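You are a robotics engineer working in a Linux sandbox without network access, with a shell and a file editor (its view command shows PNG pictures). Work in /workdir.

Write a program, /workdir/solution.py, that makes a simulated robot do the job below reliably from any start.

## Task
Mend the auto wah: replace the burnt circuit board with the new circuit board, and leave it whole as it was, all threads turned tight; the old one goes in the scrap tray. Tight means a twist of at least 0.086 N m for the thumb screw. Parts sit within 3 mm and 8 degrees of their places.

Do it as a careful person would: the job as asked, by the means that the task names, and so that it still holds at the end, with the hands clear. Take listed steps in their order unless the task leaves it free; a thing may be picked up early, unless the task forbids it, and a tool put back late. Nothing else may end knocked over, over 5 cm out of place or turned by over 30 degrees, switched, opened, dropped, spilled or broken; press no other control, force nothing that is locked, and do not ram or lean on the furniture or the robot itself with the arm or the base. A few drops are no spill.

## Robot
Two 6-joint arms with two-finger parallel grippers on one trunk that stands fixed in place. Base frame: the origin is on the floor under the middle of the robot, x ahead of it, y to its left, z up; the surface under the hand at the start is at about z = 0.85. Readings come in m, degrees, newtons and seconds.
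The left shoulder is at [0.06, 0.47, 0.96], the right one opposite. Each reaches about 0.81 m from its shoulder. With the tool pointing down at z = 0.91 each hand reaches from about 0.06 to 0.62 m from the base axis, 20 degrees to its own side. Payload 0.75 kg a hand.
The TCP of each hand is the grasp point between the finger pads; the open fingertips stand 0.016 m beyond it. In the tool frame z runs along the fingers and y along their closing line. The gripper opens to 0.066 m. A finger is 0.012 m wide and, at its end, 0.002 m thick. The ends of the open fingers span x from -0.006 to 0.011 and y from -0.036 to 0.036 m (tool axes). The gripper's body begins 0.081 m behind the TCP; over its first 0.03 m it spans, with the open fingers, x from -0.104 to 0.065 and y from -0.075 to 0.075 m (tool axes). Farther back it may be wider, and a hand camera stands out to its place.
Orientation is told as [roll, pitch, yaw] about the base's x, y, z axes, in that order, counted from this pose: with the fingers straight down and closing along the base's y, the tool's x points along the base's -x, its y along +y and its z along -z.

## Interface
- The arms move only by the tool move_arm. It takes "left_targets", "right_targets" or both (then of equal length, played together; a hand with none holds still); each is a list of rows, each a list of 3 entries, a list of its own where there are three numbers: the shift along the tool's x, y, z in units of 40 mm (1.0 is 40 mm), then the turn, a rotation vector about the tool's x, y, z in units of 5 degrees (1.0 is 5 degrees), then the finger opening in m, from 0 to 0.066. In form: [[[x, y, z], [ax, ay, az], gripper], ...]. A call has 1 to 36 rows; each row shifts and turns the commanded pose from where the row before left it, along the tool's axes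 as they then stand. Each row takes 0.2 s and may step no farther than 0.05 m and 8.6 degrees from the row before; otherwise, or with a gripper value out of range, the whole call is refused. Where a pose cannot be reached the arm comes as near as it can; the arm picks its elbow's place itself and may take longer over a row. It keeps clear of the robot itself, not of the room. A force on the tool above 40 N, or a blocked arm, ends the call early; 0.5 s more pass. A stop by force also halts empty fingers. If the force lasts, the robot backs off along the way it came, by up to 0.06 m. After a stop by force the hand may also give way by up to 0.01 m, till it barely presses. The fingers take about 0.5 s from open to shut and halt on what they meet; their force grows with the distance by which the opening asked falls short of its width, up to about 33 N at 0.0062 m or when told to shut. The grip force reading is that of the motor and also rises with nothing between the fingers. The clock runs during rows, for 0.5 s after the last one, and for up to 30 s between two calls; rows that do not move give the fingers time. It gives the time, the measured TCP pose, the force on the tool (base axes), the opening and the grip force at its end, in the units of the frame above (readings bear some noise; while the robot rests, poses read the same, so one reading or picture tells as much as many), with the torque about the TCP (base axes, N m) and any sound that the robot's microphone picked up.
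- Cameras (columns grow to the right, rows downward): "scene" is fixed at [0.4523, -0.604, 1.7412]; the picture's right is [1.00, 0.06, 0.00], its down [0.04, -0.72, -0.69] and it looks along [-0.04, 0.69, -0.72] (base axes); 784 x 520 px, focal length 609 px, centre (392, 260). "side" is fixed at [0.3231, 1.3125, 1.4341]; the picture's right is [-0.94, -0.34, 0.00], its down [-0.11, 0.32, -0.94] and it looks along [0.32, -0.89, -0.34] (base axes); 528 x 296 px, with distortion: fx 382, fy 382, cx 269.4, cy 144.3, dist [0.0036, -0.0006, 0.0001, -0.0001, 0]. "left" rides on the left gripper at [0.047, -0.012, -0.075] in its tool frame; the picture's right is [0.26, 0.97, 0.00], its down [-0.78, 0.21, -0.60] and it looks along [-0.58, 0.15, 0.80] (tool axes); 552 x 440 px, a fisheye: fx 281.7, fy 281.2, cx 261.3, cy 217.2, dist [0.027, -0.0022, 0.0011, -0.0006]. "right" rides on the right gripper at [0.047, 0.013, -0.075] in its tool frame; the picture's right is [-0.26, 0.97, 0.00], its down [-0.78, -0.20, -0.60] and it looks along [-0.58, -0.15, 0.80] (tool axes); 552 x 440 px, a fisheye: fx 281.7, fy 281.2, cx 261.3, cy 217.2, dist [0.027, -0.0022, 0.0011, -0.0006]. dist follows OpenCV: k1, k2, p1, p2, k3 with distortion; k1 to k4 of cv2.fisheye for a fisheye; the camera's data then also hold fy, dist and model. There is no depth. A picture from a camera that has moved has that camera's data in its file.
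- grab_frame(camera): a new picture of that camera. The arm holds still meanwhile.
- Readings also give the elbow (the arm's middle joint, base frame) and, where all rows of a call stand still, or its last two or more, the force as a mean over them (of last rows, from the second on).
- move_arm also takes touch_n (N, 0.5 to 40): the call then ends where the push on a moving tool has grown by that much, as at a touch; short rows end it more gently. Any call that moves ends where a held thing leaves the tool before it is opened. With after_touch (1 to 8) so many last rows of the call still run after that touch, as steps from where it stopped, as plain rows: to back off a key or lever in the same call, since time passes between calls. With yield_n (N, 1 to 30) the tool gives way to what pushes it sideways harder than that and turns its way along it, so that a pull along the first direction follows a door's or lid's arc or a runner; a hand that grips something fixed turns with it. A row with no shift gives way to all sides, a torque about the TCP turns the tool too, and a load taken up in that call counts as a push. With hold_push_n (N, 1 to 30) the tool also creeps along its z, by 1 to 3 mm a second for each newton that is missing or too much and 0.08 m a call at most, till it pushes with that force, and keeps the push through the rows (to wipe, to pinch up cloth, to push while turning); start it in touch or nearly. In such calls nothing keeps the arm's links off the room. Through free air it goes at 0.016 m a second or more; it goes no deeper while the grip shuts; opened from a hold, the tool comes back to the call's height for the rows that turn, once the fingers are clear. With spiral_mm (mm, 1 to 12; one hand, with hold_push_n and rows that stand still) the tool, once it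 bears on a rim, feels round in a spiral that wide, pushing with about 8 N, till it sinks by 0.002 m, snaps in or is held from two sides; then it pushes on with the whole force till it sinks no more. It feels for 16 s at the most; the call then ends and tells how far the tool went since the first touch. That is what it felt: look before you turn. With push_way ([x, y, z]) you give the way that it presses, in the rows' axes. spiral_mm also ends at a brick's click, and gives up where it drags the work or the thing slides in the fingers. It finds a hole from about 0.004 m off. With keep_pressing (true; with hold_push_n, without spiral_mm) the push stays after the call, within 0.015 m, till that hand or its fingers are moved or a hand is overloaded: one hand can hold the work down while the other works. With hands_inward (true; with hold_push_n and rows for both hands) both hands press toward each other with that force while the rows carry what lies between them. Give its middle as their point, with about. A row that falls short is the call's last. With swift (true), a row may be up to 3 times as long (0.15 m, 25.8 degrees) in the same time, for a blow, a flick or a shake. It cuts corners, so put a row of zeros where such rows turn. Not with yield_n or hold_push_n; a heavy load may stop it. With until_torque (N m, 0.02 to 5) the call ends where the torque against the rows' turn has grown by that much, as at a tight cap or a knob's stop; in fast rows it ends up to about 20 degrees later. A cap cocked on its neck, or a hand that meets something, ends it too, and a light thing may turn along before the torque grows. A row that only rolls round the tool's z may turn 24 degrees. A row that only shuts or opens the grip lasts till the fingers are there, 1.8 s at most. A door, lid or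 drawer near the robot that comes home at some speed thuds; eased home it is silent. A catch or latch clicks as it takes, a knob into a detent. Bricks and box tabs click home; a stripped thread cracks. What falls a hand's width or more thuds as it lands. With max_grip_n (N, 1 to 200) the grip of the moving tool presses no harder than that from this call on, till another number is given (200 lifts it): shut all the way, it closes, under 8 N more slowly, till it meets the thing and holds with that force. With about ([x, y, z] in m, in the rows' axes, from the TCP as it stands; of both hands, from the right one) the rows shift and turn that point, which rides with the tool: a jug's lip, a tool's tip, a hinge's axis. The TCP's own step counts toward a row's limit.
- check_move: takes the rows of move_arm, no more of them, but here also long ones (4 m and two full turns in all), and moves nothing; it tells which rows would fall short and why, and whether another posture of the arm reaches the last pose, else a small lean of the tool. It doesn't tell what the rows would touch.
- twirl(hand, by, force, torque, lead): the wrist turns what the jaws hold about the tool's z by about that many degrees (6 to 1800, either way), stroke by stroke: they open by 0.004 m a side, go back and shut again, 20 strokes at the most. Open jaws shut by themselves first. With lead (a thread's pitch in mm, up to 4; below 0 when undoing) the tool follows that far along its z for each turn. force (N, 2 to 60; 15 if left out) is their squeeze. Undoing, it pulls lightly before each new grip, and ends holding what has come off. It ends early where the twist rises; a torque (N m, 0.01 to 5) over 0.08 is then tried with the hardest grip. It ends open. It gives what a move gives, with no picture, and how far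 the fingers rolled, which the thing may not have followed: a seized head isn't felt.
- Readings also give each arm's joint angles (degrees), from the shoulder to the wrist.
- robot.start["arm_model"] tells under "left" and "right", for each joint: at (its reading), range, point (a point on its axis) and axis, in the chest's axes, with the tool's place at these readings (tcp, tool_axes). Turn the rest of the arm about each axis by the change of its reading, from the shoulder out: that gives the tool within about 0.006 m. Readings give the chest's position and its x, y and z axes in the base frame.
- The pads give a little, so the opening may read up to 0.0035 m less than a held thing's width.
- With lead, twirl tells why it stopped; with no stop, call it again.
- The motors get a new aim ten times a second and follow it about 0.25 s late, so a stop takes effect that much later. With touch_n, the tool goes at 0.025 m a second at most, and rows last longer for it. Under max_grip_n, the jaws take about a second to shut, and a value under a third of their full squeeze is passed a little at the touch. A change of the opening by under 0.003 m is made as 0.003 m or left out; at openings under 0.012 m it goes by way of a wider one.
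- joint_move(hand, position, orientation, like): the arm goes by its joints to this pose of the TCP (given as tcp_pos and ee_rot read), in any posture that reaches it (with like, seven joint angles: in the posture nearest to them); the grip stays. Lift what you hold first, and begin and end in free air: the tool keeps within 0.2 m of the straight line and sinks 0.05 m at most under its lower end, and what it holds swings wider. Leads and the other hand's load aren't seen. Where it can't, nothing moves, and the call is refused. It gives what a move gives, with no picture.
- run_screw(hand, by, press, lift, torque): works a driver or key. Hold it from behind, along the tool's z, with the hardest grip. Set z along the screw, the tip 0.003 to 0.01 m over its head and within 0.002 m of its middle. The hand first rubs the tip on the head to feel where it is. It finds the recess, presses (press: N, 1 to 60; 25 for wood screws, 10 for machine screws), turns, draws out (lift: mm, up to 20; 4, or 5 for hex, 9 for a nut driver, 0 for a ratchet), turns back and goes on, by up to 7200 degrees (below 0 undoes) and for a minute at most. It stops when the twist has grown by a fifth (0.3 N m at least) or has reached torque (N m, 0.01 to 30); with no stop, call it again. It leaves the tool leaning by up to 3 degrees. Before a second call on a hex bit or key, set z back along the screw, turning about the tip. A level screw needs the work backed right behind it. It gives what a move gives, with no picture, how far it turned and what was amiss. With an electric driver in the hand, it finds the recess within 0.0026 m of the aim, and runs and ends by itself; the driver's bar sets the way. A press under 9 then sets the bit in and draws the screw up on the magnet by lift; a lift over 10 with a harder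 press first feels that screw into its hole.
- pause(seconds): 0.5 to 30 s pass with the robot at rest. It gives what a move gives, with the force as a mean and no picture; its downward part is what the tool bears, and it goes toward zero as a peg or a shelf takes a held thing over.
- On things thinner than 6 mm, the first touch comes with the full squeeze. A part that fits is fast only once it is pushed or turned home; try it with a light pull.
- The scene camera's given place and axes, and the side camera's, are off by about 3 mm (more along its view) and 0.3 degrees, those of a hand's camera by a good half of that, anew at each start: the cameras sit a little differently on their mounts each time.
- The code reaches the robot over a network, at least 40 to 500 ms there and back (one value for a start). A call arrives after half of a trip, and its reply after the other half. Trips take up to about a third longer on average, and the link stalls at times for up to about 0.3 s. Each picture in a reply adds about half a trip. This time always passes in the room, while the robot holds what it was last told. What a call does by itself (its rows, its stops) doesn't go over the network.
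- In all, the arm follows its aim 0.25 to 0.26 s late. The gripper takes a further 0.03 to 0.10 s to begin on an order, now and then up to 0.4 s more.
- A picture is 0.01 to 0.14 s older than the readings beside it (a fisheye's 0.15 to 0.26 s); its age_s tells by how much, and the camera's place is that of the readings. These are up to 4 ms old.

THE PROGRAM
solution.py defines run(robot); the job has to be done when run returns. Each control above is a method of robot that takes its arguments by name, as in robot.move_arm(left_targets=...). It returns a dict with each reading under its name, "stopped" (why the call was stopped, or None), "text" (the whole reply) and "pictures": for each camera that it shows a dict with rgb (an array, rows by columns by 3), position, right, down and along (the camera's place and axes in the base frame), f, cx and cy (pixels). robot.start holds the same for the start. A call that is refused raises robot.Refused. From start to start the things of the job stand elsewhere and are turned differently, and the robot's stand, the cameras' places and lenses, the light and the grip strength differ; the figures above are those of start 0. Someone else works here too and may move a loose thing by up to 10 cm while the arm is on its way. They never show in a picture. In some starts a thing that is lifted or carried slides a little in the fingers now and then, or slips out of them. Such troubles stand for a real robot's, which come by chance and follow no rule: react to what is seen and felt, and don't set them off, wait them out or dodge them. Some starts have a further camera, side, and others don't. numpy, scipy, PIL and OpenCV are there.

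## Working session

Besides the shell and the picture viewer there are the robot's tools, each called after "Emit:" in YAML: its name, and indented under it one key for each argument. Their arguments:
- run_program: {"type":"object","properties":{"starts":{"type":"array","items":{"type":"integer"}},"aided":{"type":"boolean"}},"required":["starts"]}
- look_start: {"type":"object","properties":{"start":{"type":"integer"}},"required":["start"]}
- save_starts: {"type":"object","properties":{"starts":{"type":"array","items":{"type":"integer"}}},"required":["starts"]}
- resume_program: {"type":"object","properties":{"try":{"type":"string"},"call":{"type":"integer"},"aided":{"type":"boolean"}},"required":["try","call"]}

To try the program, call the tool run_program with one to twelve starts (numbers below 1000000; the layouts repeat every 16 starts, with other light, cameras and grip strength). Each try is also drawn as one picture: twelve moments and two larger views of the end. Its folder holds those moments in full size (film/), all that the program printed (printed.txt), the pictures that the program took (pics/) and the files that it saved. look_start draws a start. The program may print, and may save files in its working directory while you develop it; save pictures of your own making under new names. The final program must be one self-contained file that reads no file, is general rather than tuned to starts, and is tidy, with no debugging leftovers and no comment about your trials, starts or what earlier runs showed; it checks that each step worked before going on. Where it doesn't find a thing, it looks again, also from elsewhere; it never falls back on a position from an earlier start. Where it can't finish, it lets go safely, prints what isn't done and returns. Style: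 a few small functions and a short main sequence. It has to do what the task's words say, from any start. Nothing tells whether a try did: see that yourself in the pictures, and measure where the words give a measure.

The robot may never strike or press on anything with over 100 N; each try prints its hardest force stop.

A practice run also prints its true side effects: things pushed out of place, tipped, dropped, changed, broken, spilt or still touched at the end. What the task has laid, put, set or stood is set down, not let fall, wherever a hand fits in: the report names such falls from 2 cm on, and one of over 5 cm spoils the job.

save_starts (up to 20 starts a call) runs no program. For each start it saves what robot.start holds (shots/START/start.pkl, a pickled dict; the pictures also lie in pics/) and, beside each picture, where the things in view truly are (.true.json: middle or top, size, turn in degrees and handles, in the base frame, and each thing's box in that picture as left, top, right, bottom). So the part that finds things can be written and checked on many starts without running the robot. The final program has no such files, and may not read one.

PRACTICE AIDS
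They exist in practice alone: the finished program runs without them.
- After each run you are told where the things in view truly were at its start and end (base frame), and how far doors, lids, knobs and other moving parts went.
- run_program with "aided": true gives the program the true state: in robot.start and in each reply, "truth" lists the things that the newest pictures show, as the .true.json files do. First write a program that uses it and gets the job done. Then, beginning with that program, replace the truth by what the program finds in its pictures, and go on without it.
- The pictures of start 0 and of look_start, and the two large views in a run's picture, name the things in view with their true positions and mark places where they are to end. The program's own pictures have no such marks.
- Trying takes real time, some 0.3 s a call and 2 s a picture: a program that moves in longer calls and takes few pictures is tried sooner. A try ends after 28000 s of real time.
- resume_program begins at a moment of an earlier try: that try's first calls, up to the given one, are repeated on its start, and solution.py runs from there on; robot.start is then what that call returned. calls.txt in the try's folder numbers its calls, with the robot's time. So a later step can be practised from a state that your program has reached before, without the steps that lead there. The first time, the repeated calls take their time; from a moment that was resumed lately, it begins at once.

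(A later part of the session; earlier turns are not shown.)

```bash
cd /workdir; for s in 3 4 7 8 9 12 13 14; do echo "--- $s"; grep -E "STEP|TROUBLE|CAUGHT" runs/025_start$s/log.txt | sed -e 's/=== STEP //' -e 's/the //g' | cut -c1-110 | awk '{printf "%s; ", $0} END {print ""}'; done | cut -c1-2500
```

```text
--- 3
undo first screw #11 t=18; put first screw in rack #106 t=157; undo second screw #161 t=212; !!! TROUBLE a thumb screw doesn't come loose #313 t=439; put second screw in rack #453 t=641; take off back plate #507 t=694; take out battery #552 t=741; take out burnt board #597 t=790; fit new board #668 t=868; put battery back #742 t=948; put back plate on #805 t=1015; put first screw back #864 t=1074; put second screw back #925 t=1132; tighten first screw #976 t=1181; tighten second screw #1074 t=1341; put burnt board in scrap tray #1182 t=1516; end #1182 t=1516; 
--- 4
undo first screw #7 t=9; put first screw in rack #99 t=139; undo second screw #153 t=190; !!! TROUBLE a thumb screw doesn't come loose #310 t=410; !!! TROUBLE a thumb screw doesn't come loose #469 t=632; put second screw in rack #621 t=842; take off back plate #680 t=896; take out battery #725 t=939; take out burnt board #770 t=985; fit new board #814 t=1031; put battery back #891 t=1103;    CAUGHT battery [0. 0.] [-0.4 -0.6  4.4 -1.  -1.3 -0.3]; put back plate on #981 t=1190; put first screw back #1047 t=1250; put second screw back #1102 t=1299; tighten first screw #1159 t=1349; tighten second screw #1261 t=1505; put burnt board in scrap tray #1361 t=1664; end #1490 t=1805; 
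--- 7
undo first screw #7 t=9; put first screw in rack #110 t=153; undo second screw #170 t=212; put second screw in rack #260 t=344; take off back plate #322 t=405; take out battery #367 t=451; take out burnt board #413 t=499; fit new board #489 t=581;    CAUGHT new board [0. 0.] [-1.2  0.1  2.5 -0.2 -0.1  0.3];    CAUGHT new board [0. 0.] [ 0.7 -0.4 10.4 -7.4 -1.8  0.2];    CAUGHT new board [0.6667 0.    ] [ 2.  -0.8  9.4 -5.7 -2.1  0. ];    CAUGHT new board [-0.6667  0.    ] [ 0.4 -0.1 11.5 -6.6 -0.8  0.1];    CAUGHT new board [0.     0.6667] [ 0.   0.7  1.  -5.   0.3  0.1];    CAUGHT new board [ 0.     -0.6667] [-0.   0.8  2.  -9.6 -0.   0.9]; put battery back #837 t=911; put back plate on #906 t=983; put first screw back #967 t=1044; put second screw back #1022 t=1096; tighten first screw #1079 t=1150; tighten second screw #1181 t=1313; put burnt board in scrap tray #1305 t=1505; end #1305 t=1505; 
--- 8
undo first screw #7 t=10; put first screw in rack #114 t=154; undo second screw #174 t=210; put second screw in rack #282 t=361; take off back plate #342 t=417; take out battery #387 t=461; take out burnt board #432 t=507; fit new board #493 t=577; !!! TROUBLE case was not where it had been #510 t=600; !!! TROUBLE fingers don't get down to new board #545 t=634; put battery back #621 t=709; put back plate on #687 t=776; put first screw back #750 t=836; put second screw back #803 t=884; tighten first screw #864 t=939; tighten second screw #996 t=1132; put burnt board in scrap tray #1127 t=1322; end #1127 t=1322; 
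--- 9
undo first screw #7 t=12; put first screw in rack #110 t=187; undo second screw #164 t=257; put second screw in rack #320 t=520; take off back plate #378 t=595; take out battery #421 t=652; take out burnt board #464 t=711;    CAUGHT burnt board [0. 0.] [ 0.1 -0.1 11.1  0.3 -0.3  0. ]; fit new board #556 t=835;    CAUGHT new board [0. 0.] [-0.6 -0.4  2.2 -0.   0.3 -0. ];    CAUGHT new board [0. 0.] [-0.6 -0.3  2.3 -0.3  0.1 -0. ]; !!! TROUBLE left hand was stopped: stopped in row 1 (left hand): force on tool passed its limit at 45 N (readi; !!! TROUBLE case was not where it had been #744 t=1081; !!! TROUBLE case was not found #764 t=1115; !!! TROUBLE case was not found #784 t=1151; !!! TROUBLE case was not where it had been #800 t=1181; !!! TROUBLE new board has shifted #836 t=1231; !!! TROUBLE new board has shifted #856 t=1260; 
--- 12
undo first screw #7 t=10; put first screw in rack #102 t=144; undo second screw #156 t=196; put second screw in rack #268 t=350; take off back plate #325 t=405; take out battery #370 t=449; take out burnt board #414 t=494; fit new board #476 t=560;    CAUGHT new board [0. 0.] [ -0.4  -2.9  -0.7 -16.3  -1.3   0.3];    CAUGHT new board [0. 0.] [ 0.8 -0.1  6.4 -4.1 -1.6 -0.5];    CAUGHT new board [0.6667 0.    ] [ 1.8 -0.9 25.2 -0.3 -0.9 -0.3];    CAUGHT new board [-0.6667  0.    ] [-0.  -0.2  1.7 -8.6 -1.3 -0.6]; !!! TROUBLE new board has slipped in fingers #686 t=751; !!! TROUBLE left hand was stopped: stopped in row 6 (left hand): force on tool passed its limit at 42 N (readi;    CAUGHT new board [0. 0.] [-0.8 -0.   2.4  0.   0.   0.1];    CAUGHT new board [0. 0.] [-0.6 -0.9  3.7 -5.1  0.1  0.1];    CAUGHT new board [0.6667 0.    ] [ 1.2 -2.7  4.7  0.  -0.3  0. ];    CAUGHT new board [-0.6667  0.    ] [ 0.8 -0.5 23.6  0.  -1.5 -0.1];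    CAUGHT new board [0.     0.6667] [ 0.5 -0.7 23.4 -0.6 -0.4 -0. ];    CAUGHT new board [ 0.     -0.6667] [ 0.6 -0.9  7.8  2.3 -1.1 -0.6];    CAUGHT new board [0.6667 0.6667] [ 2.   0.2  9.9 -2.2 -2.4  0.3];    CAUGHT new board [-0.6667 -0.6667] [ 1.5 -0.4  7.2 -0.9 -2.   0.3];    CAUGHT new board [ 0.6667 -0.6667] [ 1.6 -0.9  7.8 -0.2  0.1 -0.4];    CAUGHT new board [-0.6667  0.6667] [ 2.8 -1.3  6.3 -2.3 -4.7  1. ];    CAUGHT new board [1.3333 0.    ] [-0.4 -1.5  2.9 -1.1 -1.5 -0.3];    CAUGHT new board [-1.3333  0.    ] [-1.1 -1.3  3.  -1.6 -1.3 -0.1]; !!! TROUBLE new board doesn't go home #1157 t=1169; !!! TROUBLE case was not where it had been #1198 t=1218; !!! TROUBLE case was not where it had been #1205 t=1228; !!! TROUBLE case was not where it had been #1225 t=1254; 
--- 13
undo first screw #11 t=24; put first screw in rack #97 t=155; undo second screw #162 t=218; put second screw in rack #268 t=377; take off back plate #327 t=438; take out battery #369 t=484; take out burnt board #412 t=532; fit new board #479 t=602;    CAUGHT new board [0. 0.] [ 0.2 -0.3  3.   0.4 -0.6  0.4];    CAUGHT new board [0. 0.] [ 0.4 -0.   3.  -0.7  1.   0.1];    CAUGHT new board [0.6667 0.    ] [ 0.4 -0.2  2.4  0.3  0.   0.2];    CAUGHT new board [-0.6667  0.    ] [ 0.3  0.7 23.4  0.1  0.2  0.2];    CAUGHT new board [0.     0.6667] [ 0.4  1.5 24.6  0.1  0.2  0.2];    CAUGHT new board [ 0.     -0.6667] [ 0.2 -0.7 27.3  0.  -0.   0.2];    CAUGHT new board [0.6667 0.6667] [ 0.9  0.4  2.5 -0.6  0.2 -0.3];    CAUGHT new board [-0.6667 -0.6667] [ 0.3 -0.8  2.9 -2.4 -0.1  0.6];    CAUGHT new board [ 0.6667 -0.6667] [ 1.2 -0.4 22.   1.5 -0.4  0.2];    CAUGHT new board [-0.6667  0.6667] [-0.5  1.8 26.1  2.  -0.9 -0.2];    CAUGHT new board [1.3333 0.    ] [ 2.4  0.6  2.  -0.1 -0.5  0. ]; put battery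 back #872 t=973; put back plate on #936 t=1041;    CAUGHT back plate [0. 0.] [ 0.5  0.6  5.1  1.2 -0.6 -0.3]; put first screw back #1014 t=1120; put second screw back #1072 t=1182; tighten first screw #1125 t=1238; tighten second screw #1231 t=1414; put burnt board in scrap tray #1335 t=1587; end #1335 t=1587; 
--- 14
undo first screw #7 t=10; put first screw in rack #101 t=153; undo second screw #159 t=214; !!! TROUBLE a thumb screw doesn't come loose #307 t=446; put second screw in rack #397 t=586; take off back plate #459 t=650; !!! TROUBLE left hand was stopped: stopped in row 5 (left hand): held thing left tool; commanded pose is now m; take out battery #536 t=737; take out burnt board #581 t=788; fit new board #625 t=840; put battery back #706 t=937;    CAUGHT battery [0. 0.] [-0.7 -0.7  4.3 -2.1 -0.6  0. ]; put back plate on #807 t=1043; put first screw back #866 t=1106; put second screw back #918 t=1159; tighten first screw #971 t=1213; tighten second screw #1068 t=1378; put burnt board in scrap tray #1165 t=1545; !!! TROUBLE left hand was stopped: stopped in row 13 (left hand): held thing left tool; commanded pose is now ; end #1340 t=1767; 
```

```bash
cd /workdir && awk '/STEP fit the new/{f=1} f' runs/025_start9/log.txt | head -150 | cut -c1-260
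```

```text
=== STEP fit the new board #556 t=835
   PLAN new board left yaw 90 lean 0 to case [ 0.     0.    -0.024] 0 cost 0.00
   miss [-0.4  0.3  1.4 -0.1 -0.1 -0.2] bias [ 1.3 -2.6  6.6 -0.3 -0.6 -0.4] 
   miss [ -1.8   2.9 -16.1   1.1   1.1  -0. ] bias [ 0.8 -1.2  2.1  0.6  0.1 -0.4] 
   LOOK 64 #561 left [-1.1 -1.4  1.9 -5.7  2.8  4.3] case 0.92 [364.9, 172.6, 908.0] [0.0, 0.0, -0.1]
   miss [ 1.1 -0.  -2.4 -0.4 -0.3 -0.1] bias [ 1.1 -1.1  0.9  0.5  0.  -0.4] 
   LOOK 65 #564 left [-0.8 -1.4  1.7 -5.6  2.8  4.7] case 0.93 [364.9, 172.6, 908.0] [0.0, 0.0, -0.1]
   miss [ 1.  -0.7  0.6 -0.5 -0.5  0. ] bias [ 1.4 -1.3  1.1  0.3 -0.2 -0.4] 
   LOOK 66 #568 left [-1.4 -1.4  3.1 -5.3  3.   4.5] board 0.81 [294.9, -9.7, 850.0] [0.0, 0.0, -0.2]
   miss [-0.3  1.7 -1.6 -0.2 -0.5  0. ] bias [ 1.2 -0.4  0.5  0.2 -0.3 -0.4] 
   miss [-0.5 -0.9 -1.3 -0.1  0.   0. ] bias [ 1.1 -0.7  0.1  0.1 -0.2 -0.4] 
   LOOK 67 #572 left [ 2.9 -3.3  3.1 -5.3  3.   5.8] board 0.77 [294.9, -9.7, 850.0] [0.0, 0.0, -0.2]
   miss [ 1.6 -0.   2.8 -0.1  0.   0.4] bias [ 1.8 -0.7  1.4  0.1 -0.3 -0.2] 
   LOOK 68 #575 left [ 2.6 -3.4  3.  -5.1  3.1  6. ] board 0.77 [294.9, -9.7, 850.0] [0.0, 0.0, -0.2]
   glide 2.1,-0.1,-7.1/0.0 2.1,0.3,-6.5/2.2 1.8,0.8,-6.4/4.9 0.7,0.6,-5.6/7.1 0.8,0.9,-4.0/8.5 -0.8,0.3,-2.3/9.8 -0.2,-0.9,0.5/9.3 rot [0.6 0.4 0. ]
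   LOOK 69 #583 left [ 3.3 -3.6  2.9 -5.   3.2  6.2] board 0.78 [294.9, -9.7, 850.0] [0.0, 0.0, -0.2]
   glide! -0.9,-1.0,-11.2/0.0 -1.3,-0.2,-10.3/1.9 -1.8,0.2,-8.9/3.5 -1.0,0.3,-7.2/4.8 -0.1,-1.0,-3.4/4.0 0.6,-1.0,0.3/2.9 rot [0.6 0.6 0.1]
#589 gripped left t=880.7 tool [0.2944 0.0178 0.8711] [-3.6, -4.4, 83.3] F [-0.6, 1.4, 5.0] T [0.22, 0.16, 0.02] gap 0.0184 33.1 
   miss [ 1.3 -1.1  0.9 -0.3 -0.3 -0.1] bias [ 2.3 -1.1  1.7 -0.  -0.4 -0.3] 
   miss [ 0.8 -1.5  2.6 -0.1 -0.1  0. ] bias [ 2.6 -1.8  2.9 -0.1 -0.4 -0.3] 
   miss [-1.6  2.2  1.3 -0.2 -0.2  0. ] bias [ 1.8 -0.5  3.4 -0.2 -0.4 -0.3] 
   SHOT 70 #595 left
   load board 0.84 [-27.8, -0.1, -21.2] [-0.1, -0.1, -89.6] [0.84]
   miss [-0.7 -1.1 -4.5  0.   0.2  0.3] bias [ 1.6 -0.9  0.5 -0.2 -0.3 -0.2] 
   load board 0.84 [-27.8, -0.1, -21.2] [-0.2, -0.5, -89.7] [0.84]
   LOOK 71 #598 left [-1.4 -1.4  3.7 -5.4  2.9  4.8] case 0.91 [364.9, 172.6, 908.0] [0.0, 0.0, -0.1]
   glide -0.0,-1.1,-16.7/0.0 -0.7,-0.8,-13.6/-0.4 -0.4,-1.0,-10.7/-0.4 -0.2,0.3,-7.6/-0.7 0.6,-0.3,-3.9/-1.4 0.0,0.6,-1.9/-0.7 0.4,0.3,0.8/-1.5 rot [ 0.1  0.6 -0.2]
   load board 0.87 [-27.8, -0.1, -21.1] [0.1, 0.2, -89.7] [0.87]
   LOOK 72 #606 left [-1.5 -1.1  5.2 -5.4  2.9  4.8] case 0.74 [364.9, 172.6, 908.0] [0.0, 0.0, -0.1]
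   glide 0.7,-0.0,-9.6/0.0 0.4,0.1,-7.4/0.5 0.8,-0.0,-4.5/0.5 0.2,0.5,-1.3/-0.0 0.0,0.2,0.7/-0.7 rot [-0.1 -0.2 -0.1]
   glide! 0.0,0.2,-4.8/0.0 -0.6,0.4,-2.7/0.2 -0.1,0.1,-0.9/0.6 -0.0,0.1,0.4/0.2 rot [-0.1 -0.3 -0. ]
   glide -0.0,0.1,-1.1/0.0 -0.5,0.4,0.0/0.0 rot [-0.1 -0.2 -0. ]
   load board 0.85 [-27.8, -0.1, -20.8] [0.3, 0.6, -89.7] [0.85]
   LOOK 73 #616 left [-1.1 -1.4  4.3 -5.4  2.9  5.1] case 0.63 [364.9, 172.6, 908.0] [0.0, 0.0, -0.1]
   glide -0.7,0.4,-8.1/0.0 -0.1,-0.2,-5.6/0.5 0.0,-0.5,-2.8/0.7 0.4,0.3,-0.5/1.0 rot [-0.4 -0.5 -0.2]
   glide! 0.4,0.3,-6.0/0.0 1.4,-0.2,-2.1/-1.7 0.8,0.3,-1.0/-1.1 0.5,0.3,0.2/-1.5 rot [-0.7 -1.   0.1]
   glide! 0.0,0.0,-20.0/0.0 -0.5,0.2,-19.2/1.9 -0.8,0.4,-19.0/4.4 -0.9,0.5,-18.9/7.0 rot [ 0.4  0.5 -0. ]
   load board 0.80 [-27.8, 0.2, -21.2] [0.1, 0.4, -89.8] [0.8, 0.8, 0.77, 0.8, 0.17, 0.22, 0.11, 0.22]
   LOOK 74 #627 left [-1.9 -1.   3.8 -5.4  2.9  5.3] case 0.62 [364.9, 172.6, 908.0] [0.0, 0.0, -0.1]
   DOWN at [-0.6 -0.4  2.2 -0.   0.3 -0. ] False
   CAUGHT new board [0. 0.] [-0.6 -0.4  2.2 -0.   0.3 -0. ]
   TRUE new circuit board [0.361, 0.17, 0.893] -90.0 0 [0.884, 0.902]
   TRUE wah pedal case [0.36, 0.17, 0.883] -90.0 0 [0.858, 0.908]
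   miss [ 2.4 -0.3  1.   0.2 -0.5  0.2] bias [ 2.7 -1.1  0.9 -0.1 -0.6 -0.1] 
   miss [ 0.3 -0.3  0.2 -0.   0.1 -0.2] bias [ 2.8 -1.1  0.9 -0.1 -0.6 -0.2] 
   miss [-1.2 -0.1 -1.   0.1  0.2 -0.1] bias [ 2.4 -1.2  0.6 -0.1 -0.5 -0.2] 
   load board 0.84 [-27.8, 0.1, -21.0] [-0.0, 0.7, -89.8] [0.84]
   LOOK 75 #633 left [-1.4 -1.   5.6 -5.4  2.9  4.8] case 0.92 [364.9, 172.6, 908.0] [0.0, 0.0, -0.1]
   glide -1.7,-0.3,-13.3/0.0 -2.0,-1.3,-11.2/0.9 -2.2,-1.4,-8.2/0.9 -1.2,-0.8,-6.0/1.7 -0.0,-0.7,-3.0/1.7 0.9,0.5,0.2/1.3 rot [ 0.1 -0.1 -0.2]
   load board 0.84 [-27.8, 0.1, -20.9] [0.2, 0.7, -89.9] [0.84]
   LOOK 76 #640 left [-1.6 -1.4  5.3 -5.4  3.   4.9] case 0.76 [364.9, 172.6, 908.0] [0.0, 0.0, -0.1]
   glide 1.2,0.7,-8.3/0.0 1.0,1.2,-5.2/-0.2 0.8,1.7,-1.8/-0.6 -0.1,1.8,-1.2/0.6 0.0,2.1,0.2/0.4 rot [0.1 0.1 0.1]
   glide! 0.0,2.1,-5.3/0.0 0.0,1.6,-3.5/0.5 0.8,-1.4,0.3/-1.1 rot [-0.  -0.2 -0.1]
   glide 0.8,-1.4,-1.2/0.0 0.8,-1.2,0.1/-0.6 rot [-0.  -0.2 -0.1]
   load board 0.84 [-28.4, 0.2, -19.4] [-2.8, 0.8, -90.2] [0.84]
   LOOK 77 #649 left [-1.  -1.2  4.4 -5.3  3.   5.1] case 0.63 [364.9, 172.6, 908.0] [0.0, 0.0, -0.1]
   glide 0.2,-0.8,-7.7/0.0 -0.3,-0.5,-4.7/-0.4 -0.8,-0.0,-2.3/0.2 0.5,0.5,0.3/-0.1 rot [ 2.9 -0.2 -0.2]
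   glide! 0.5,0.5,-5.2/0.0 0.5,0.4,-3.0/0.1 0.1,0.7,-1.1/0.3 0.1,0.5,-0.2/0.5 rot [ 2.9 -0.2  0.3]
   glide! 0.0,0.0,-20.0/0.0 -0.2,0.1,-19.7/2.4 -0.3,0.4,-19.0/4.4 -0.2,0.9,-18.3/6.4 rot [0.3 0.3 0.2]
   load board 0.79 [-27.7, 0.4, -21.0] [0.3, 1.0, -90.1] [0.79, 0.79, 0.66, 0.79, 0.16, 0.34, 0.14, 0.24]
   LOOK 78 #660 left [-1.5 -0.7  3.7 -5.3  3.   5.5] case 0.65 [364.9, 172.6, 908.0] [0.0, 0.0, -0.1]
   DOWN at [-0.6 -0.3  2.3 -0.3  0.1 -0. ] False
   CAUGHT new board [0. 0.] [-0.6 -0.3  2.3 -0.3  0.1 -0. ]
   TRUE new circuit board [0.36, 0.17, 0.893] -90.0 0 [0.884, 0.902]
   TRUE wah pedal case [0.36, 0.17, 0.883] -90.0 0 [0.858, 0.908]
   miss [ 2.2  0.2  2.2 -0.1 -0.5  0.2] bias [ 3.4 -1.1  1.5 -0.1 -0.7 -0.1] 
   miss [-1.   0.5 -0.1 -0.1  0.1 -0.2] bias [ 3.  -1.   1.5 -0.1 -0.6 -0.2] 
   miss [-1.1 -1.6 -2.2 -0.2  0.4 -0.2] bias [ 2.7 -1.6  0.6 -0.1 -0.5 -0.2] 
   load board 0.86 [-27.9, 0.6, -20.4] [-0.7, 1.3, -90.7] [0.86]
   LOOK 79 #666 left [-1.5 -0.7  3.7 -5.3  3.   5.5] case 0.60 [364.9, 172.6, 908.0] [0.0, 0.0, -0.1]
   load board 0.87 [-27.9, 0.5, -20.4] [-0.6, 1.2, -90.7] [0.87]
   LOOK 80 #668 left [-5.1 -0.7  3.6 -6.   3.2  6.8] case 0.85 [364.9, 172.6, 908.0] [0.0, 0.0, -0.1]
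   miss [-0.3 -1.4  0.6  0.   0.1  0.2] bias [ 2.6 -2.3  0.8 -0.1 -0.5 -0.2] 
   load board 0.90 [-27.9, 0.5, -20.4] [-0.7, 1.2, -90.7] [0.9]
   LOOK 81 #671 left [-5.4 -0.7  4.  -6.   3.2  7.1] case 0.73 [364.9, 172.6, 908.0] [0.0, 0.0, -0.1]
   glide 0.4,-1.2,-11.1/0.0 -0.1,-0.6,-9.6/1.1 -1.1,1.4,-8.2/2.5 -1.7,2.0,-6.9/4.2 -1.3,1.6,-3.9/4.2 -0.6,1.2,-0.2/3.5 rot [ 0.4  0.6 -0. ]
   load board 0.88 [-27.9, 0.5, -20.2] [-0.2, 1.2, -90.6] [0.88]
   LOOK 82 #678 left [-5.4 -0.7  4.  -6.   3.2  7.1] case 0.44 [364.9, 172.6, 908.0] [0.0, 0.0, -0.1]
   glide 0.1,0.9,-9.1/0.0 1.0,-0.1,-6.0/-0.1 0.6,0.2,-3.9/0.4 -0.4,0.9,-0.3/-0.3 rot [-0.2  0.5  0.2]
   glide! -0.4,0.9,-5.8/0.0 0.1,0.6,-3.7/0.1 -0.1,0.7,-3.2/1.8 -0.4,0.8,-2.5/3.3 -0.4,0.9,-0.9/3.9 -0.3,0.9,-0.6/4.5 rot [0.2 1.  0.3]
   glide -0.3,0.9,-2.1/0.0 -0.1,1.0,-1.2/1.2 -0.2,1.1,-1.1/2.3 -0.2,1.1,-1.1/3.4 -0.2,1.2,-1.1/4.5 -0.1,1.3,-0.8/5.3 -0.1,1.3,-0.8/6.1 -0.2,1.2,-0.8/6.8 rot [1.1 2.1 0.2]
   load board 0.80 [-26.3, 1.1, -23.5] [7.0, -1.7, -93.2] [0.8]
   LOOK 83 #695 left [-5.4 -0.7  4.  -6.   3.2  7.1] case 0.48 [364.9, 172.6, 908.0] [0.0, 0.0, -0.1]
#701 send left t=1017.3 tool [0.3647 0.1993 0.9213] [-7.1, -4.4, 85.6] F [-0.6, 0.2, 0.9] T [-0.17, -0.09, 0.06] gap 0.0192 33.3 stopped in row 1 (left hand): the force on the tool passed its limit at 45 N (the readings are from after the stop); the commanded 
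!!! TROUBLE the left hand was stopped: stopped in row 1 (left hand): the force on the tool passed its limit at 45 N (the readings are from after the stop); the commanded pose is now the measured one #701 t=1017
   TRUE new circuit board [0.363, 0.17, 0.905] -94.0 12 [0.886, 0.925]
   TRUE back plate [0.363, 0.345, 0.857] -88.0 0 [0.85, 0.864]
   TRUE thumb screw [0.285, 0.191, 0.865] 31.0 0 [0.854, 0.876]
   TRUE thumb screw [0.284, 0.148, 0.865] -93.0 0 [0.854, 0.876]
   TRUE burnt circuit board [0.424, -0.025, 0.863] -79.0 0 [0.854, 0.872]
   TRUE wah pedal case [0.361, 0.173, 0.89] -90.0 7 [0.858, 0.922]
   TRUE scrap tray [0.422, -0.025, 0.864] -95.0 0 [0.85, 0.878]
   miss [-2.1  2.6 -0.7  0.4  0.6  0.6] bias [ 1.7 -1.   0.5  0.  -0.3  0.1] 
   miss [-0.5  0.5 -0.5  0.3  0.4  0.2] bias [ 1.5 -0.8  0.4  0.2 -0.1  0.2] 
   SHOT 84 #708 left
   load board 0.83 [-26.1, 1.6, -22.7] [8.0, -2.3, -95.5] [0.83]
   miss [-2.  -0.  -1.7  0.3  0.3  0.2] bias [ 0.6 -0.9 -0.2  0.3  0.1  0.2] 
   glide -2.0,-0.0,-15.7/0.0 -2.5,-0.1,-13.0/0.3 -2.1,-0.7,-9.9/0.2 -1.9,-1.1,-6.4/-0.3 -1.3,-0.5,-4.1/0.4 -0.2,0.6,-1.3/0.6 -0.2,0.3,0.2/0.4 rot [ 0.3  0.3 -0. ]
   glide! 0.0,0.0,-20.0/0.0 0.7,0.2,-16.8/-0.5 0.5,0.3,-14.5/-0.2 0.2,1.1,-13.4/1.4 0.1,1.2,-12.5/3.2 -0.5,2.0,-11.7/5.1 -0.5,2.3,-11.2/7.3 rot [ 0.8  0.6 -0.1]
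   DOWN at [ 0.7 -2.6 -1.  -1.2 -0.9  0.1]
   miss [-0.6 -1.7  2.6 -0.4  0.2 -0. ] bias [ 0.4 -1.6  1.   0.1  0.1  0.2] 
   miss [-1.6 -0.4  0.4 -0.1  0.5 -0.1] bias [-0.2 -1.7  1.1  0.1  0.4  0.2] 
   LOOK 85 #726 left [-5.5 -1.   5.5 -5.1  3.6  8.1] board 0.81 [306.4, 2.0, 850.0] [0.0, 0.0, -1.5]
   TRUE new circuit board [0.305, 0.001, 0.859] -95.0 0 [0.85, 0.868]
   TRUE wah pedal case [0.361, 0.173, 0.89] -90.0 7 [0.858, 0.922]
   PLAN new board left yaw 90 lean 0 to case [ 0.     0.    -0.024] 0 cost 0.00
   miss [ 0.5 -0.1  1.6 -0.2 -0.1  0. ] bias [-0.  -1.7  1.7  0.   0.3  0.2] 
   miss [-0.2  0.9  0.3  0.1  0.1 -0. ] bias [-0.1 -1.4  1.8  0.1  0.4  0.2] 
   LOOK 86 #732 left [-5.4 -0.7  4.  -6.   3.2  7.1] case 0.59 [364.9, 172.6, 908.0] [0.0, 0.0, -0.1]
   SHOT 87 #735 left
   search case [(0.44, [0.364, 0.18, 0.908], 1), (0.44, [0.364, 0.18, 0.908], -179), (0.4, [0.354, 0.188, 0.908], 92), (0.39, [0.354, 0.188, 0.908], -88)]
   SHOT 88 #738 left
   search case [(0.43, [0.407, 0.284, 0.908], -85), (0.37, [0.26, 0.136, 0.908], -176), (0.36, [0.258, 0.173, 0.908], -174), (0.36, [0.258, 0.173, 0.908], 6)]
   SHOT 89 #741 left
   search case [(0.36, [0.33, 0.141, 0.908], -85), (0.39, [0.366, 0.162, 0.908], 96), (0.36, [0.33, 0.141, 0.908], 95), (0.41, [0.37, 0.161, 0.908], -84)]
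   SHOT 90 #744 left
   search case [(0.41, [0.362, 0.204, 0.908], -174), (0.41, [0.362, 0.204, 0.908], 6), (0.66, [0.372, 0.161, 0.908], -176), (0.66, [0.372, 0.161, 0.908], 4)]
!!! TROUBLE the case was not where it had been #744 t=1081
   TRUE new circuit board [0.305, 0.001, 0.859] -95.0 0 [0.85, 0.868]
   TRUE blue battery [0.47, 0.316, 0.858] -89.0 0 [0.85, 0.867]
   TRUE back plate [0.363, 0.345, 0.857] -88.0 0 [0.85, 0.864]
   TRUE thumb screw [0.285, 0.191, 0.865] 31.0 0 [0.854, 0.876]
   TRUE thumb screw [0.284, 0.148, 0.865] -93.0 0 [0.854, 0.876]
   TRUE burnt circuit board [0.424, -0.025, 0.863] -79.0 0 [0.854, 0.872]
   TRUE wah pedal case [0.361, 0.173, 0.89] -90.0 7 [0.858, 0.922]
   PLAN new board left yaw 90 lean 0 to case [ 0.     0.    -0.024] 0 cost 0.00
   LOOK 91 #748 left [-5.4 -0.7  4.  -6.   3.2  7.1] case 0.35 [372.5, 160.7, 908.0] [0.0, 0.0, 3.5]
   SHOT 92 #751 left
   search case [(0.47, [0.362, 0.179, 0.908], -178), (0.47, [0.362, 0.179, 0.908], 2), (0.48, [0.344, 0.177, 0.908], -175), (0.39, [0.346, 0.179, 0.908], 6)]
   SHOT 93 #754 left
   search case [(0.26, [0.328, 0.199, 0.908], -68), (0.26, [0.328, 0.199, 0.908], 112), (0.38, [0.266, 0.147, 0.908], -176), (0.42, [0.375, 0.19, 0.908], 91)]
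   SHOT 94 #757 left
   search case [(0.41, [0.367, 0.161, 0.908], 98), (0.39, [0.33, 0.137, 0.908], -86), (0.41, [0.367, 0.161, 0.908], -82), (0.35, [0.325, 0.158, 0.908], 71)]
   SHOT 95 #760 left
   search case [(0.5, [0.37, 0.202, 0.908], -176), (0.48, [0.37, 0.202, 0.908], 4), (0.59, [0.368, 0.162, 0.908], -178), (0.6, [0.368, 0.162, 0.908], 2)]
   SHOT 96 #763 left
   search case [(0.47, [0.347, 0.145, 0.908], -174), (0.47, [0.347, 0.145, 0.908], 6), (0.43, [0.349, 0.132, 0.908], -174), (0.44, [0.349, 0.132, 0.908], 6)]
   search case [(0.46, [0.342, 0.055, 0.908], 4), (0.46, [0.342, 0.055, 0.908], -176), (0.48, [0.353, 0.048, 0.908], 93), (0.42, [0.339, 0.092, 0.908], 179)]
!!! TROUBLE the case was not found #764 t=1115
   TRUE new circuit board [0.305, 0.001, 0.859] -95.0 0 [0.85, 0.868]
   TRUE blue battery [0.47, 0.316, 0.858] -89.0 0 [0.85, 0.867]
   TRUE back plate [0.363, 0.345, 0.857] -88.0 0 [0.85, 0.864]
   TRUE thumb screw [0.285, 0.191, 0.865] 31.0 0 [0.854, 0.876]
   TRUE thumb screw [0.284, 0.148, 0.865] -93.0 0 [0.854, 0.876]
   TRUE burnt circuit board [0.424, -0.025, 0.863] -79.0 0 [0.854, 0.872]
   TRUE scrap tray [0.422, -0.025, 0.864] -95.0 0 [0.85, 0.878]
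   TRUE wah pedal case [0.361, 0.173, 0.89] -90.0 7 [0.858, 0.922]
   PLAN new board left yaw 90 lean 0 to case [ 0.     0.    -0.024] 0 cost 0.00
   LOOK 97 #768 left [-5.4 -0.7  4.  -6.   3.2  7.1] case 0.40 [372.5, 160.7, 908.0] [0.0, 0.0, 3.5]
   SHOT 98 #771 left
```

```bash
cd /workdir && for s in 3 4 7 8 12 13 14; do echo "--- $s"; awk '/STEP fit the new/{f=1} /STEP put the battery back/{f=0} f' runs/025_start$s/log.txt | grep -E "DOWN|CAUGHT|TRUE new|TRUE wah|TROUBLE" | awk '/TRUE wah/{if ($0 !~ /0.883\] -90.0 0/) printf " CASE %s %s %s %s %s", $5,$6,$7,$8,$9; printf "\n"; next} {sub(/^ +/,""); sub(/TRUE new circuit board/,"T"); sub(/CAUGHT new board/,"C"); if ($1=="DOWN" && $NF=="False") printf "D "; else printf "%s | ", substr($0,1,90)}' ; done | cut -c1-200
```

```text
--- 3
DOWN at [ 0.4 -0.3 -0.2 -0.2 -0.  -0. ] True | T [0.36, 0.069, 0.893] -90.0 0 [0.884, 0.902] | 
--- 4
DOWN at [ 0.1 -0.4 -0.1 -0.3 -0.3  0.2] True | T [0.41, 0.12, 0.893] -90.0 0 [0.884, 0.902] | 
--- 7
DOWN at [ 1.   2.1  0.7  0.7 -0.5  0. ] | T [0.285, -0.069, 0.859] -90.0 0 [0.85, 0.868] | 
D C [0. 0.] [-1.2  0.1  2.5 -0.2 -0.1  0.3] | T [0.359, 0.069, 0.893] -90.0 0 [0.884, 0.902] | 
C [0. 0.] [ 0.7 -0.4 10.4 -7.4 -1.8  0.2] | T [0.36, 0.068, 0.908] -91.0 12 [0.888, 0.928] | 
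C [0.6667 0.    ] [ 2.  -0.8  9.4 -5.7 -2.1  0. ] | T [0.361, 0.068, 0.908] -89.0 13 [0.887, 0.929] | 
C [-0.6667  0.    ] [ 0.4 -0.1 11.5 -6.6 -0.8  0.1] | T [0.36, 0.068, 0.909] -89.0 10 [0.892, 0.926] | 
D C [0.     0.6667] [ 0.   0.7  1.  -5.   0.3  0.1] | T [0.36, 0.071, 0.897] -90.0 5 [0.884, 0.91] | 
D C [ 0.     -0.6667] [-0.   0.8  2.  -9.6 -0.   0.9] | T [0.36, 0.072, 0.9] -89.0 10 [0.883, 0.917] | 
DOWN at [ 0.6  0.4  0.2  0.2  0.2 -0.1] True | T [0.36, 0.071, 0.893] -90.0 0 [0.884, 0.902] | 
--- 8
!!! TROUBLE the case was not where it had been #510 t=600 | T [0.28, -0.083, 0.859] -85.0 0 [0.85, 0.868] | 
!!! TROUBLE the fingers don't get down to the new board #545 t=634 | T [0.28, -0.083, 0.859] -85.0 0 [0.85, 0.868] | 
DOWN at [ 0.2 -0.1 -0.2 -0.3 -0.2  0.2] True | T [0.36, 0.12, 0.893] -90.0 0 [0.884, 0.902] | 
--- 12
D C [0. 0.] [ -0.4  -2.9  -0.7 -16.3  -1.3   0.3] | T [0.412, 0.166, 0.905] -90.0 17 [0.882, 0.928] | 
C [0. 0.] [ 0.8 -0.1  6.4 -4.1 -1.6 -0.5] | T [0.413, 0.166, 0.905] -91.0 16 [0.884, 0.927] | 
C [0.6667 0.    ] [ 1.8 -0.9 25.2 -0.3 -0.9 -0.3] | T [0.412, 0.161, 0.916] -90.0 1 [0.906, 0.926] | 
D C [-0.6667  0.    ] [-0.  -0.2  1.7 -8.6 -1.3 -0.6] | T [0.41, 0.164, 0.902] -91.0 22 [0.877, 0.927] | 
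!!! TROUBLE the new board has slipped in the fingers #686 t=751 | T [0.407, 0.159, 0.934] -90.0 4 [0.921, 0.946] | 
!!! TROUBLE the left hand was stopped: stopped in row 6 (left hand): the force on the tool | T [0.533, 0.383, 0.862] -90.0 3 [0.851, 0.873] | DOWN at [ 0.9 -0.5 15.8  0.1 -0.3  0.1] | T [0.517, 0.408,
D C [0. 0.] [-0.6 -0.9  3.7 -5.1  0.1  0.1] | T [0.41, 0.171, 0.897] -90.0 5 [0.884, 0.91] | 
D C [0.6667 0.    ] [ 1.2 -2.7  4.7  0.  -0.3  0. ] | T [0.411, 0.17, 0.893] -90.0 0 [0.884, 0.902] | 
C [-0.6667  0.    ] [ 0.8 -0.5 23.6  0.  -1.5 -0.1] | T [0.411, 0.173, 0.909] -89.0 11 [0.89, 0.928] | 
C [0.     0.6667] [ 0.5 -0.7 23.4 -0.6 -0.4 -0. ] | T [0.409, 0.171, 0.909] -91.0 10 [0.892, 0.926] | 
C [ 0.     -0.6667] [ 0.6 -0.9  7.8  2.3 -1.1 -0.6] | T [0.408, 0.173, 0.897] -93.0 6 [0.883, 0.912] | 
C [0.6667 0.6667] [ 2.   0.2  9.9 -2.2 -2.4  0.3] | T [0.409, 0.172, 0.897] -90.0 5 [0.883, 0.91] | 
C [-0.6667 -0.6667] [ 1.5 -0.4  7.2 -0.9 -2.   0.3] | T [0.409, 0.171, 0.894] -90.0 1 [0.884, 0.903] | 
C [ 0.6667 -0.6667] [ 1.6 -0.9  7.8 -0.2  0.1 -0.4] | T [0.409, 0.171, 0.893] -90.0 0 [0.884, 0.902] | 
C [-0.6667  0.6667] [ 2.8 -1.3  6.3 -2.3 -4.7  1. ] | T [0.41, 0.17, 0.894] -90.0 3 [0.884, 0.905] | 
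D C [1.3333 0.    ] [-0.4 -1.5  2.9 -1.1 -1.5 -0.3] | T [0.41, 0.171, 0.894] -90.0 1 [0.884, 0.904] | 
D C [-1.3333  0.    ] [-1.1 -1.3  3.  -1.6 -1.3 -0.1] | T [0.409, 0.171, 0.894] -90.0 2 [0.884, 0.905] | 
!!! TROUBLE the new board doesn't go home #1157 t=1169 | T [0.409, 0.171, 0.894] -90.0 2 [0.884, 0.905] | 
DOWN at [-0.1 -1.1  3.  -0.7 -0.5 -0.1] | T [0.35, -0.002, 0.859] -88.0 0 [0.85, 0.868] |  CASE [0.41, 0.175, 0.89] -90.0 7
!!! TROUBLE the case was not where it had been #1198 t=1218 | T [0.35, -0.002, 0.859] -88.0 0 [0.85, 0.868] |  CASE [0.41, 0.175, 0.89] -90.0 7
!!! TROUBLE the case was not where it had been #1205 t=1228 | T [0.35, -0.002, 0.859] -88.0 0 [0.85, 0.868] |  CASE [0.41, 0.175, 0.89] -90.0 7
!!! TROUBLE the case was not where it had been #1225 t=1254 | T [0.35, -0.002, 0.859] -88.0 0 [0.85, 0.868] |  CASE [0.41, 0.175, 0.89] -90.0 7
T [0.35, -0.002, 0.859] -88.0 0 [0.85, 0.868] |  CASE [0.41, 0.175, 0.89] -90.0 7
--- 13
D C [0. 0.] [ 0.2 -0.3  3.   0.4 -0.6  0.4] | T [0.409, -0.031, 0.893] -90.0 1 [0.884, 0.903] | 
D C [0. 0.] [ 0.4 -0.   3.  -0.7  1.   0.1] | T [0.409, -0.031, 0.894] -90.0 1 [0.884, 0.904] | 
D C [0.6667 0.    ] [ 0.4 -0.2  2.4  0.3  0.   0.2] | T [0.409, -0.031, 0.893] -90.0 0 [0.884, 0.902] | 
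C [-0.6667  0.    ] [ 0.3  0.7 23.4  0.1  0.2  0.2] | T [0.41, -0.029, 0.916] -90.0 0 [0.907, 0.925] | 
C [0.     0.6667] [ 0.4  1.5 24.6  0.1  0.2  0.2] | T [0.41, -0.029, 0.917] -90.0 1 [0.908, 0.927] | 
C [ 0.     -0.6667] [ 0.2 -0.7 27.3  0.  -0.   0.2] | T [0.409, -0.032, 0.917] -90.0 1 [0.907, 0.926] | 
D C [0.6667 0.6667] [ 0.9  0.4  2.5 -0.6  0.2 -0.3] | T [0.409, -0.03, 0.894] -91.0 1 [0.884, 0.903] | 
D C [-0.6667 -0.6667] [ 0.3 -0.8  2.9 -2.4 -0.1  0.6] | T [0.409, -0.031, 0.895] -90.0 3 [0.884, 0.906] | 
C [ 0.6667 -0.6667] [ 1.2 -0.4 22.   1.5 -0.4  0.2] | T [0.41, -0.032, 0.913] -90.0 5 [0.9, 0.927] | 
C [-0.6667  0.6667] [-0.5  1.8 26.1  2.  -0.9 -0.2] | T [0.408, -0.029, 0.915] -90.0 2 [0.905, 0.926] | 
D C [1.3333 0.    ] [ 2.4  0.6  2.  -0.1 -0.5  0. ] | T [0.41, -0.03, 0.893] -90.0 0 [0.884, 0.902] | 
DOWN at [-0.1  0.4  0.1  0.2 -0.4  0.1] True | T [0.409, -0.03, 0.893] -90.0 0 [0.884, 0.902] | 
--- 14
DOWN at [ 0.6  0.  -0.  -0.1  0.3 -0.1] True | T [0.41, 0.121, 0.893] -90.0 0 [0.884, 0.902] | 
```

```bash
cd /workdir && cat dev/multi.py; for s in 3 7 9 12 13 14; do echo "--- $s"; awk '/STEP fit the new/{f=1} /STEP put the battery back/{f=0} f' runs/025_start$s/log.txt | awk '/to case/{g=1} g' | awk '{print} /DOWN/{exit}' | grep -E "LOOK|load|DOWN" | tail -9 | cut -c1-150; done
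```

```text
# multi.py scale cols crop run:idx ...
import sys,subprocess
from PIL import Image
ims=[]
for a in sys.argv[4:]:
    r,i,*x=a.split(':')
    subprocess.run(['python3','/workdir/dev/show.py',r,i,sys.argv[1],'1',sys.argv[3],*x]);ims.append(Image.open('/workdir/dev/c.png').copy())
w=max(i.width for i in ims);h=max(i.height for i in ims);cols=min(int(sys.argv[2]),len(ims))
W=Image.new('RGB',(w*cols,h*((len(ims)+cols-1)//cols)))
for k,im in enumerate(ims): W.paste(im,((k%cols)*w,(k//cols)*h))
W.save('/workdir/dev/c.png')
--- 3
   load board 0.79 [-25.3, -7.5, -23.8] [8.0, -2.4, -72.8] [0.79]
   LOOK 87 #711 left [ 0.4  0.8 -2.5  1.9 -1.9 -1.9] case 0.94 [359.7, 70.7, 908.0] [0.0, 0.0, -0.1]
   load board 0.83 [-25.2, -7.5, -23.7] [8.3, -2.6, -72.9] [0.83]
   LOOK 88 #716 left [ 0.5  1.1 -2.5  1.9 -1.9 -1.9] case 0.96 [359.7, 70.7, 908.0] [0.0, 0.0, -0.1]
   load board 0.86 [-25.2, -7.5, -23.7] [8.4, -2.1, -73.0] [0.86]
   LOOK 89 #724 left [ 0.3  0.9 -2.7  1.9 -1.9 -2.1] case 0.92 [359.7, 70.7, 908.0] [0.0, 0.0, -0.1]
   load board 0.80 [-25.4, -7.4, -23.6] [7.5, -2.2, -73.0] [0.8]
   LOOK 90 #736 left [ 0.2  1.3 -2.3  1.9 -1.9 -2.1] case 0.94 [359.7, 70.7, 908.0] [0.0, 0.0, -0.1]
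   DOWN at [ 0.4 -0.3 -0.2 -0.2 -0.  -0. ] True
--- 7
   load board 0.92 [-26.8, 0.3, -23.7] [4.4, -0.4, -90.6] [0.92]
   LOOK 73 #574 left [ 0.7  2.   2.4 -0.7  2.6  0.6] case 0.87 [360.0, 66.6, 908.0] [0.0, 0.0, -0.3]
   load board 0.91 [-26.8, 0.3, -23.6] [4.4, 0.0, -90.6] [0.91]
   LOOK 74 #585 left [ 0.4  2.3  4.  -0.6  2.6  0.8] case 0.74 [360.0, 66.6, 908.0] [0.0, 0.0, -0.3]
   load board 0.90 [-26.7, 0.3, -23.6] [4.5, 0.3, -90.5] [0.9]
   LOOK 75 #595 left [ 0.5  2.8  3.5 -0.6  2.6  1. ] case 0.69 [360.0, 66.6, 908.0] [0.0, 0.0, -0.3]
   load board 0.88 [-26.4, 0.3, -23.8] [5.3, 0.2, -90.0] [0.88]
   LOOK 76 #607 left [ 0.8  3.   3.  -0.6  2.6  1.2] case 0.72 [360.0, 66.6, 908.0] [0.0, 0.0, -0.3]
   DOWN at [-1.2  0.1  2.5 -0.2 -0.1  0.3] False
--- 9
   load board 0.84 [-27.8, -0.1, -21.2] [-0.2, -0.5, -89.7] [0.84]
   LOOK 71 #598 left [-1.4 -1.4  3.7 -5.4  2.9  4.8] case 0.91 [364.9, 172.6, 908.0] [0.0, 0.0, -0.1]
   load board 0.87 [-27.8, -0.1, -21.1] [0.1, 0.2, -89.7] [0.87]
   LOOK 72 #606 left [-1.5 -1.1  5.2 -5.4  2.9  4.8] case 0.74 [364.9, 172.6, 908.0] [0.0, 0.0, -0.1]
   load board 0.85 [-27.8, -0.1, -20.8] [0.3, 0.6, -89.7] [0.85]
   LOOK 73 #616 left [-1.1 -1.4  4.3 -5.4  2.9  5.1] case 0.63 [364.9, 172.6, 908.0] [0.0, 0.0, -0.1]
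   load board 0.80 [-27.8, 0.2, -21.2] [0.1, 0.4, -89.8] [0.8, 0.8, 0.77, 0.8, 0.17, 0.22, 0.11, 0.22]
   LOOK 74 #627 left [-1.9 -1.   3.8 -5.4  2.9  5.3] case 0.62 [364.9, 172.6, 908.0] [0.0, 0.0, -0.1]
   DOWN at [-0.6 -0.4  2.2 -0.   0.3 -0. ] False
--- 12
   load board 0.90 [-27.1, 0.1, -20.6] [0.8, 1.0, -89.6] [0.9]
   LOOK 71 #535 left [ -4.6   6.2 -13.2   2.4  -3.2  -2.8] case 0.79 [409.1, 173.2, 908.0] [0.0, 0.0, -0.0]
   load board 0.88 [-27.1, 0.1, -20.6] [0.9, 1.3, -89.5] [0.88]
   LOOK 72 #542 left [ -4.1   5.9 -10.9   2.3  -3.2  -2.9] case 0.78 [409.1, 173.2, 908.0] [0.0, 0.0, -0.0]
   load board 0.91 [-27.1, 0.0, -20.5] [0.9, 1.4, -89.5] [0.91]
   LOOK 73 #555 left [-3.1  4.7 -7.5  2.2 -3.2 -3. ] case 0.78 [409.1, 173.2, 908.0] [0.0, 0.0, -0.0]
   load board 0.89 [-28.5, -0.6, -14.2] [-13.4, 1.7, -88.3] [0.31, 0.57, 0.89]
   LOOK 74 #570 left [-3.3  4.8 -5.9  2.1 -3.2 -3.3] case 0.67 [409.1, 173.2, 908.0] [0.0, 0.0, -0.0]
   DOWN at [ -0.4  -2.9  -0.7 -16.3  -1.3   0.3] False
--- 13
   load board 0.84 [-28.1, -6.5, -18.4] [-6.5, 0.9, -75.3] [0.84]
   LOOK 71 #533 right [ 2.1 -1.2  0.8 -3.   0.   1.2] case 0.77 [407.0, -26.0, 908.0] [0.0, 0.0, -0.5]
   load board 0.85 [-28.1, -6.4, -18.4] [-6.5, 0.7, -75.3] [0.85]
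   LOOK 72 #538 right [ 2.2 -0.9  1.3 -3.1 -0.   1.4] case 0.81 [407.0, -26.0, 908.0] [0.0, 0.0, -0.5]
   load board 0.84 [-28.1, -6.4, -18.4] [-6.3, 0.8, -75.4] [0.84]
   LOOK 73 #548 right [ 2.2 -0.7  0.7 -3.3 -0.1  1.6] case 0.70 [407.0, -26.0, 908.0] [0.0, 0.0, -0.5]
   load board 0.85 [-28.1, -6.4, -18.2] [-6.8, 1.4, -75.4] [0.85]
   LOOK 74 #562 right [ 1.8 -1.3  0.2 -3.3 -0.1  1.7] case 0.62 [407.0, -26.0, 908.0] [0.0, 0.0, -0.5]
   DOWN at [ 0.2 -0.3  3.   0.4 -0.6  0.4] False
--- 14
   load board 0.90 [-22.3, -12.5, -24.1] [6.1, -2.9, -60.0] [0.9]
   LOOK 84 #669 left [ 1.6 -1.   0.4 -2.9  0.1  3.7] case 0.86 [413.4, 123.5, 908.0] [0.0, 0.0, -0.0]
   load board 0.90 [-22.4, -12.5, -23.9] [6.0, -2.6, -59.8] [0.9]
   LOOK 85 #680 left [ 1.9 -0.5  0.5 -2.9  0.1  3.9] case 0.87 [413.4, 123.5, 908.0] [0.0, 0.0, -0.0]
   load board 0.88 [-22.3, -12.5, -24.1] [6.2, -3.2, -59.9] [0.88]
   LOOK 86 #688 left [ 2.1 -0.4  0.3 -3.   0.1  4.1] case 0.85 [413.4, 123.5, 908.0] [0.0, 0.0, -0.0]
   load board 0.86 [-22.2, -12.2, -24.4] [7.1, -1.5, -59.7] [0.86]
   LOOK 87 #700 left [ 2.4  0.1  0.4 -2.9  0.1  4.3] case 0.96 [413.4, 123.5, 908.0] [0.0, 0.0, -0.0]
   DOWN at [ 0.6  0.  -0.  -0.1  0.3 -0.1] True
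```

```bash
cd /workdir && python3 dev/multi.py 1.3 3 - 025_start3:90 025_start7:76 025_start9:74 025_start12:71 025_start12:73 025_start13:74
```

```text
(no output)
```

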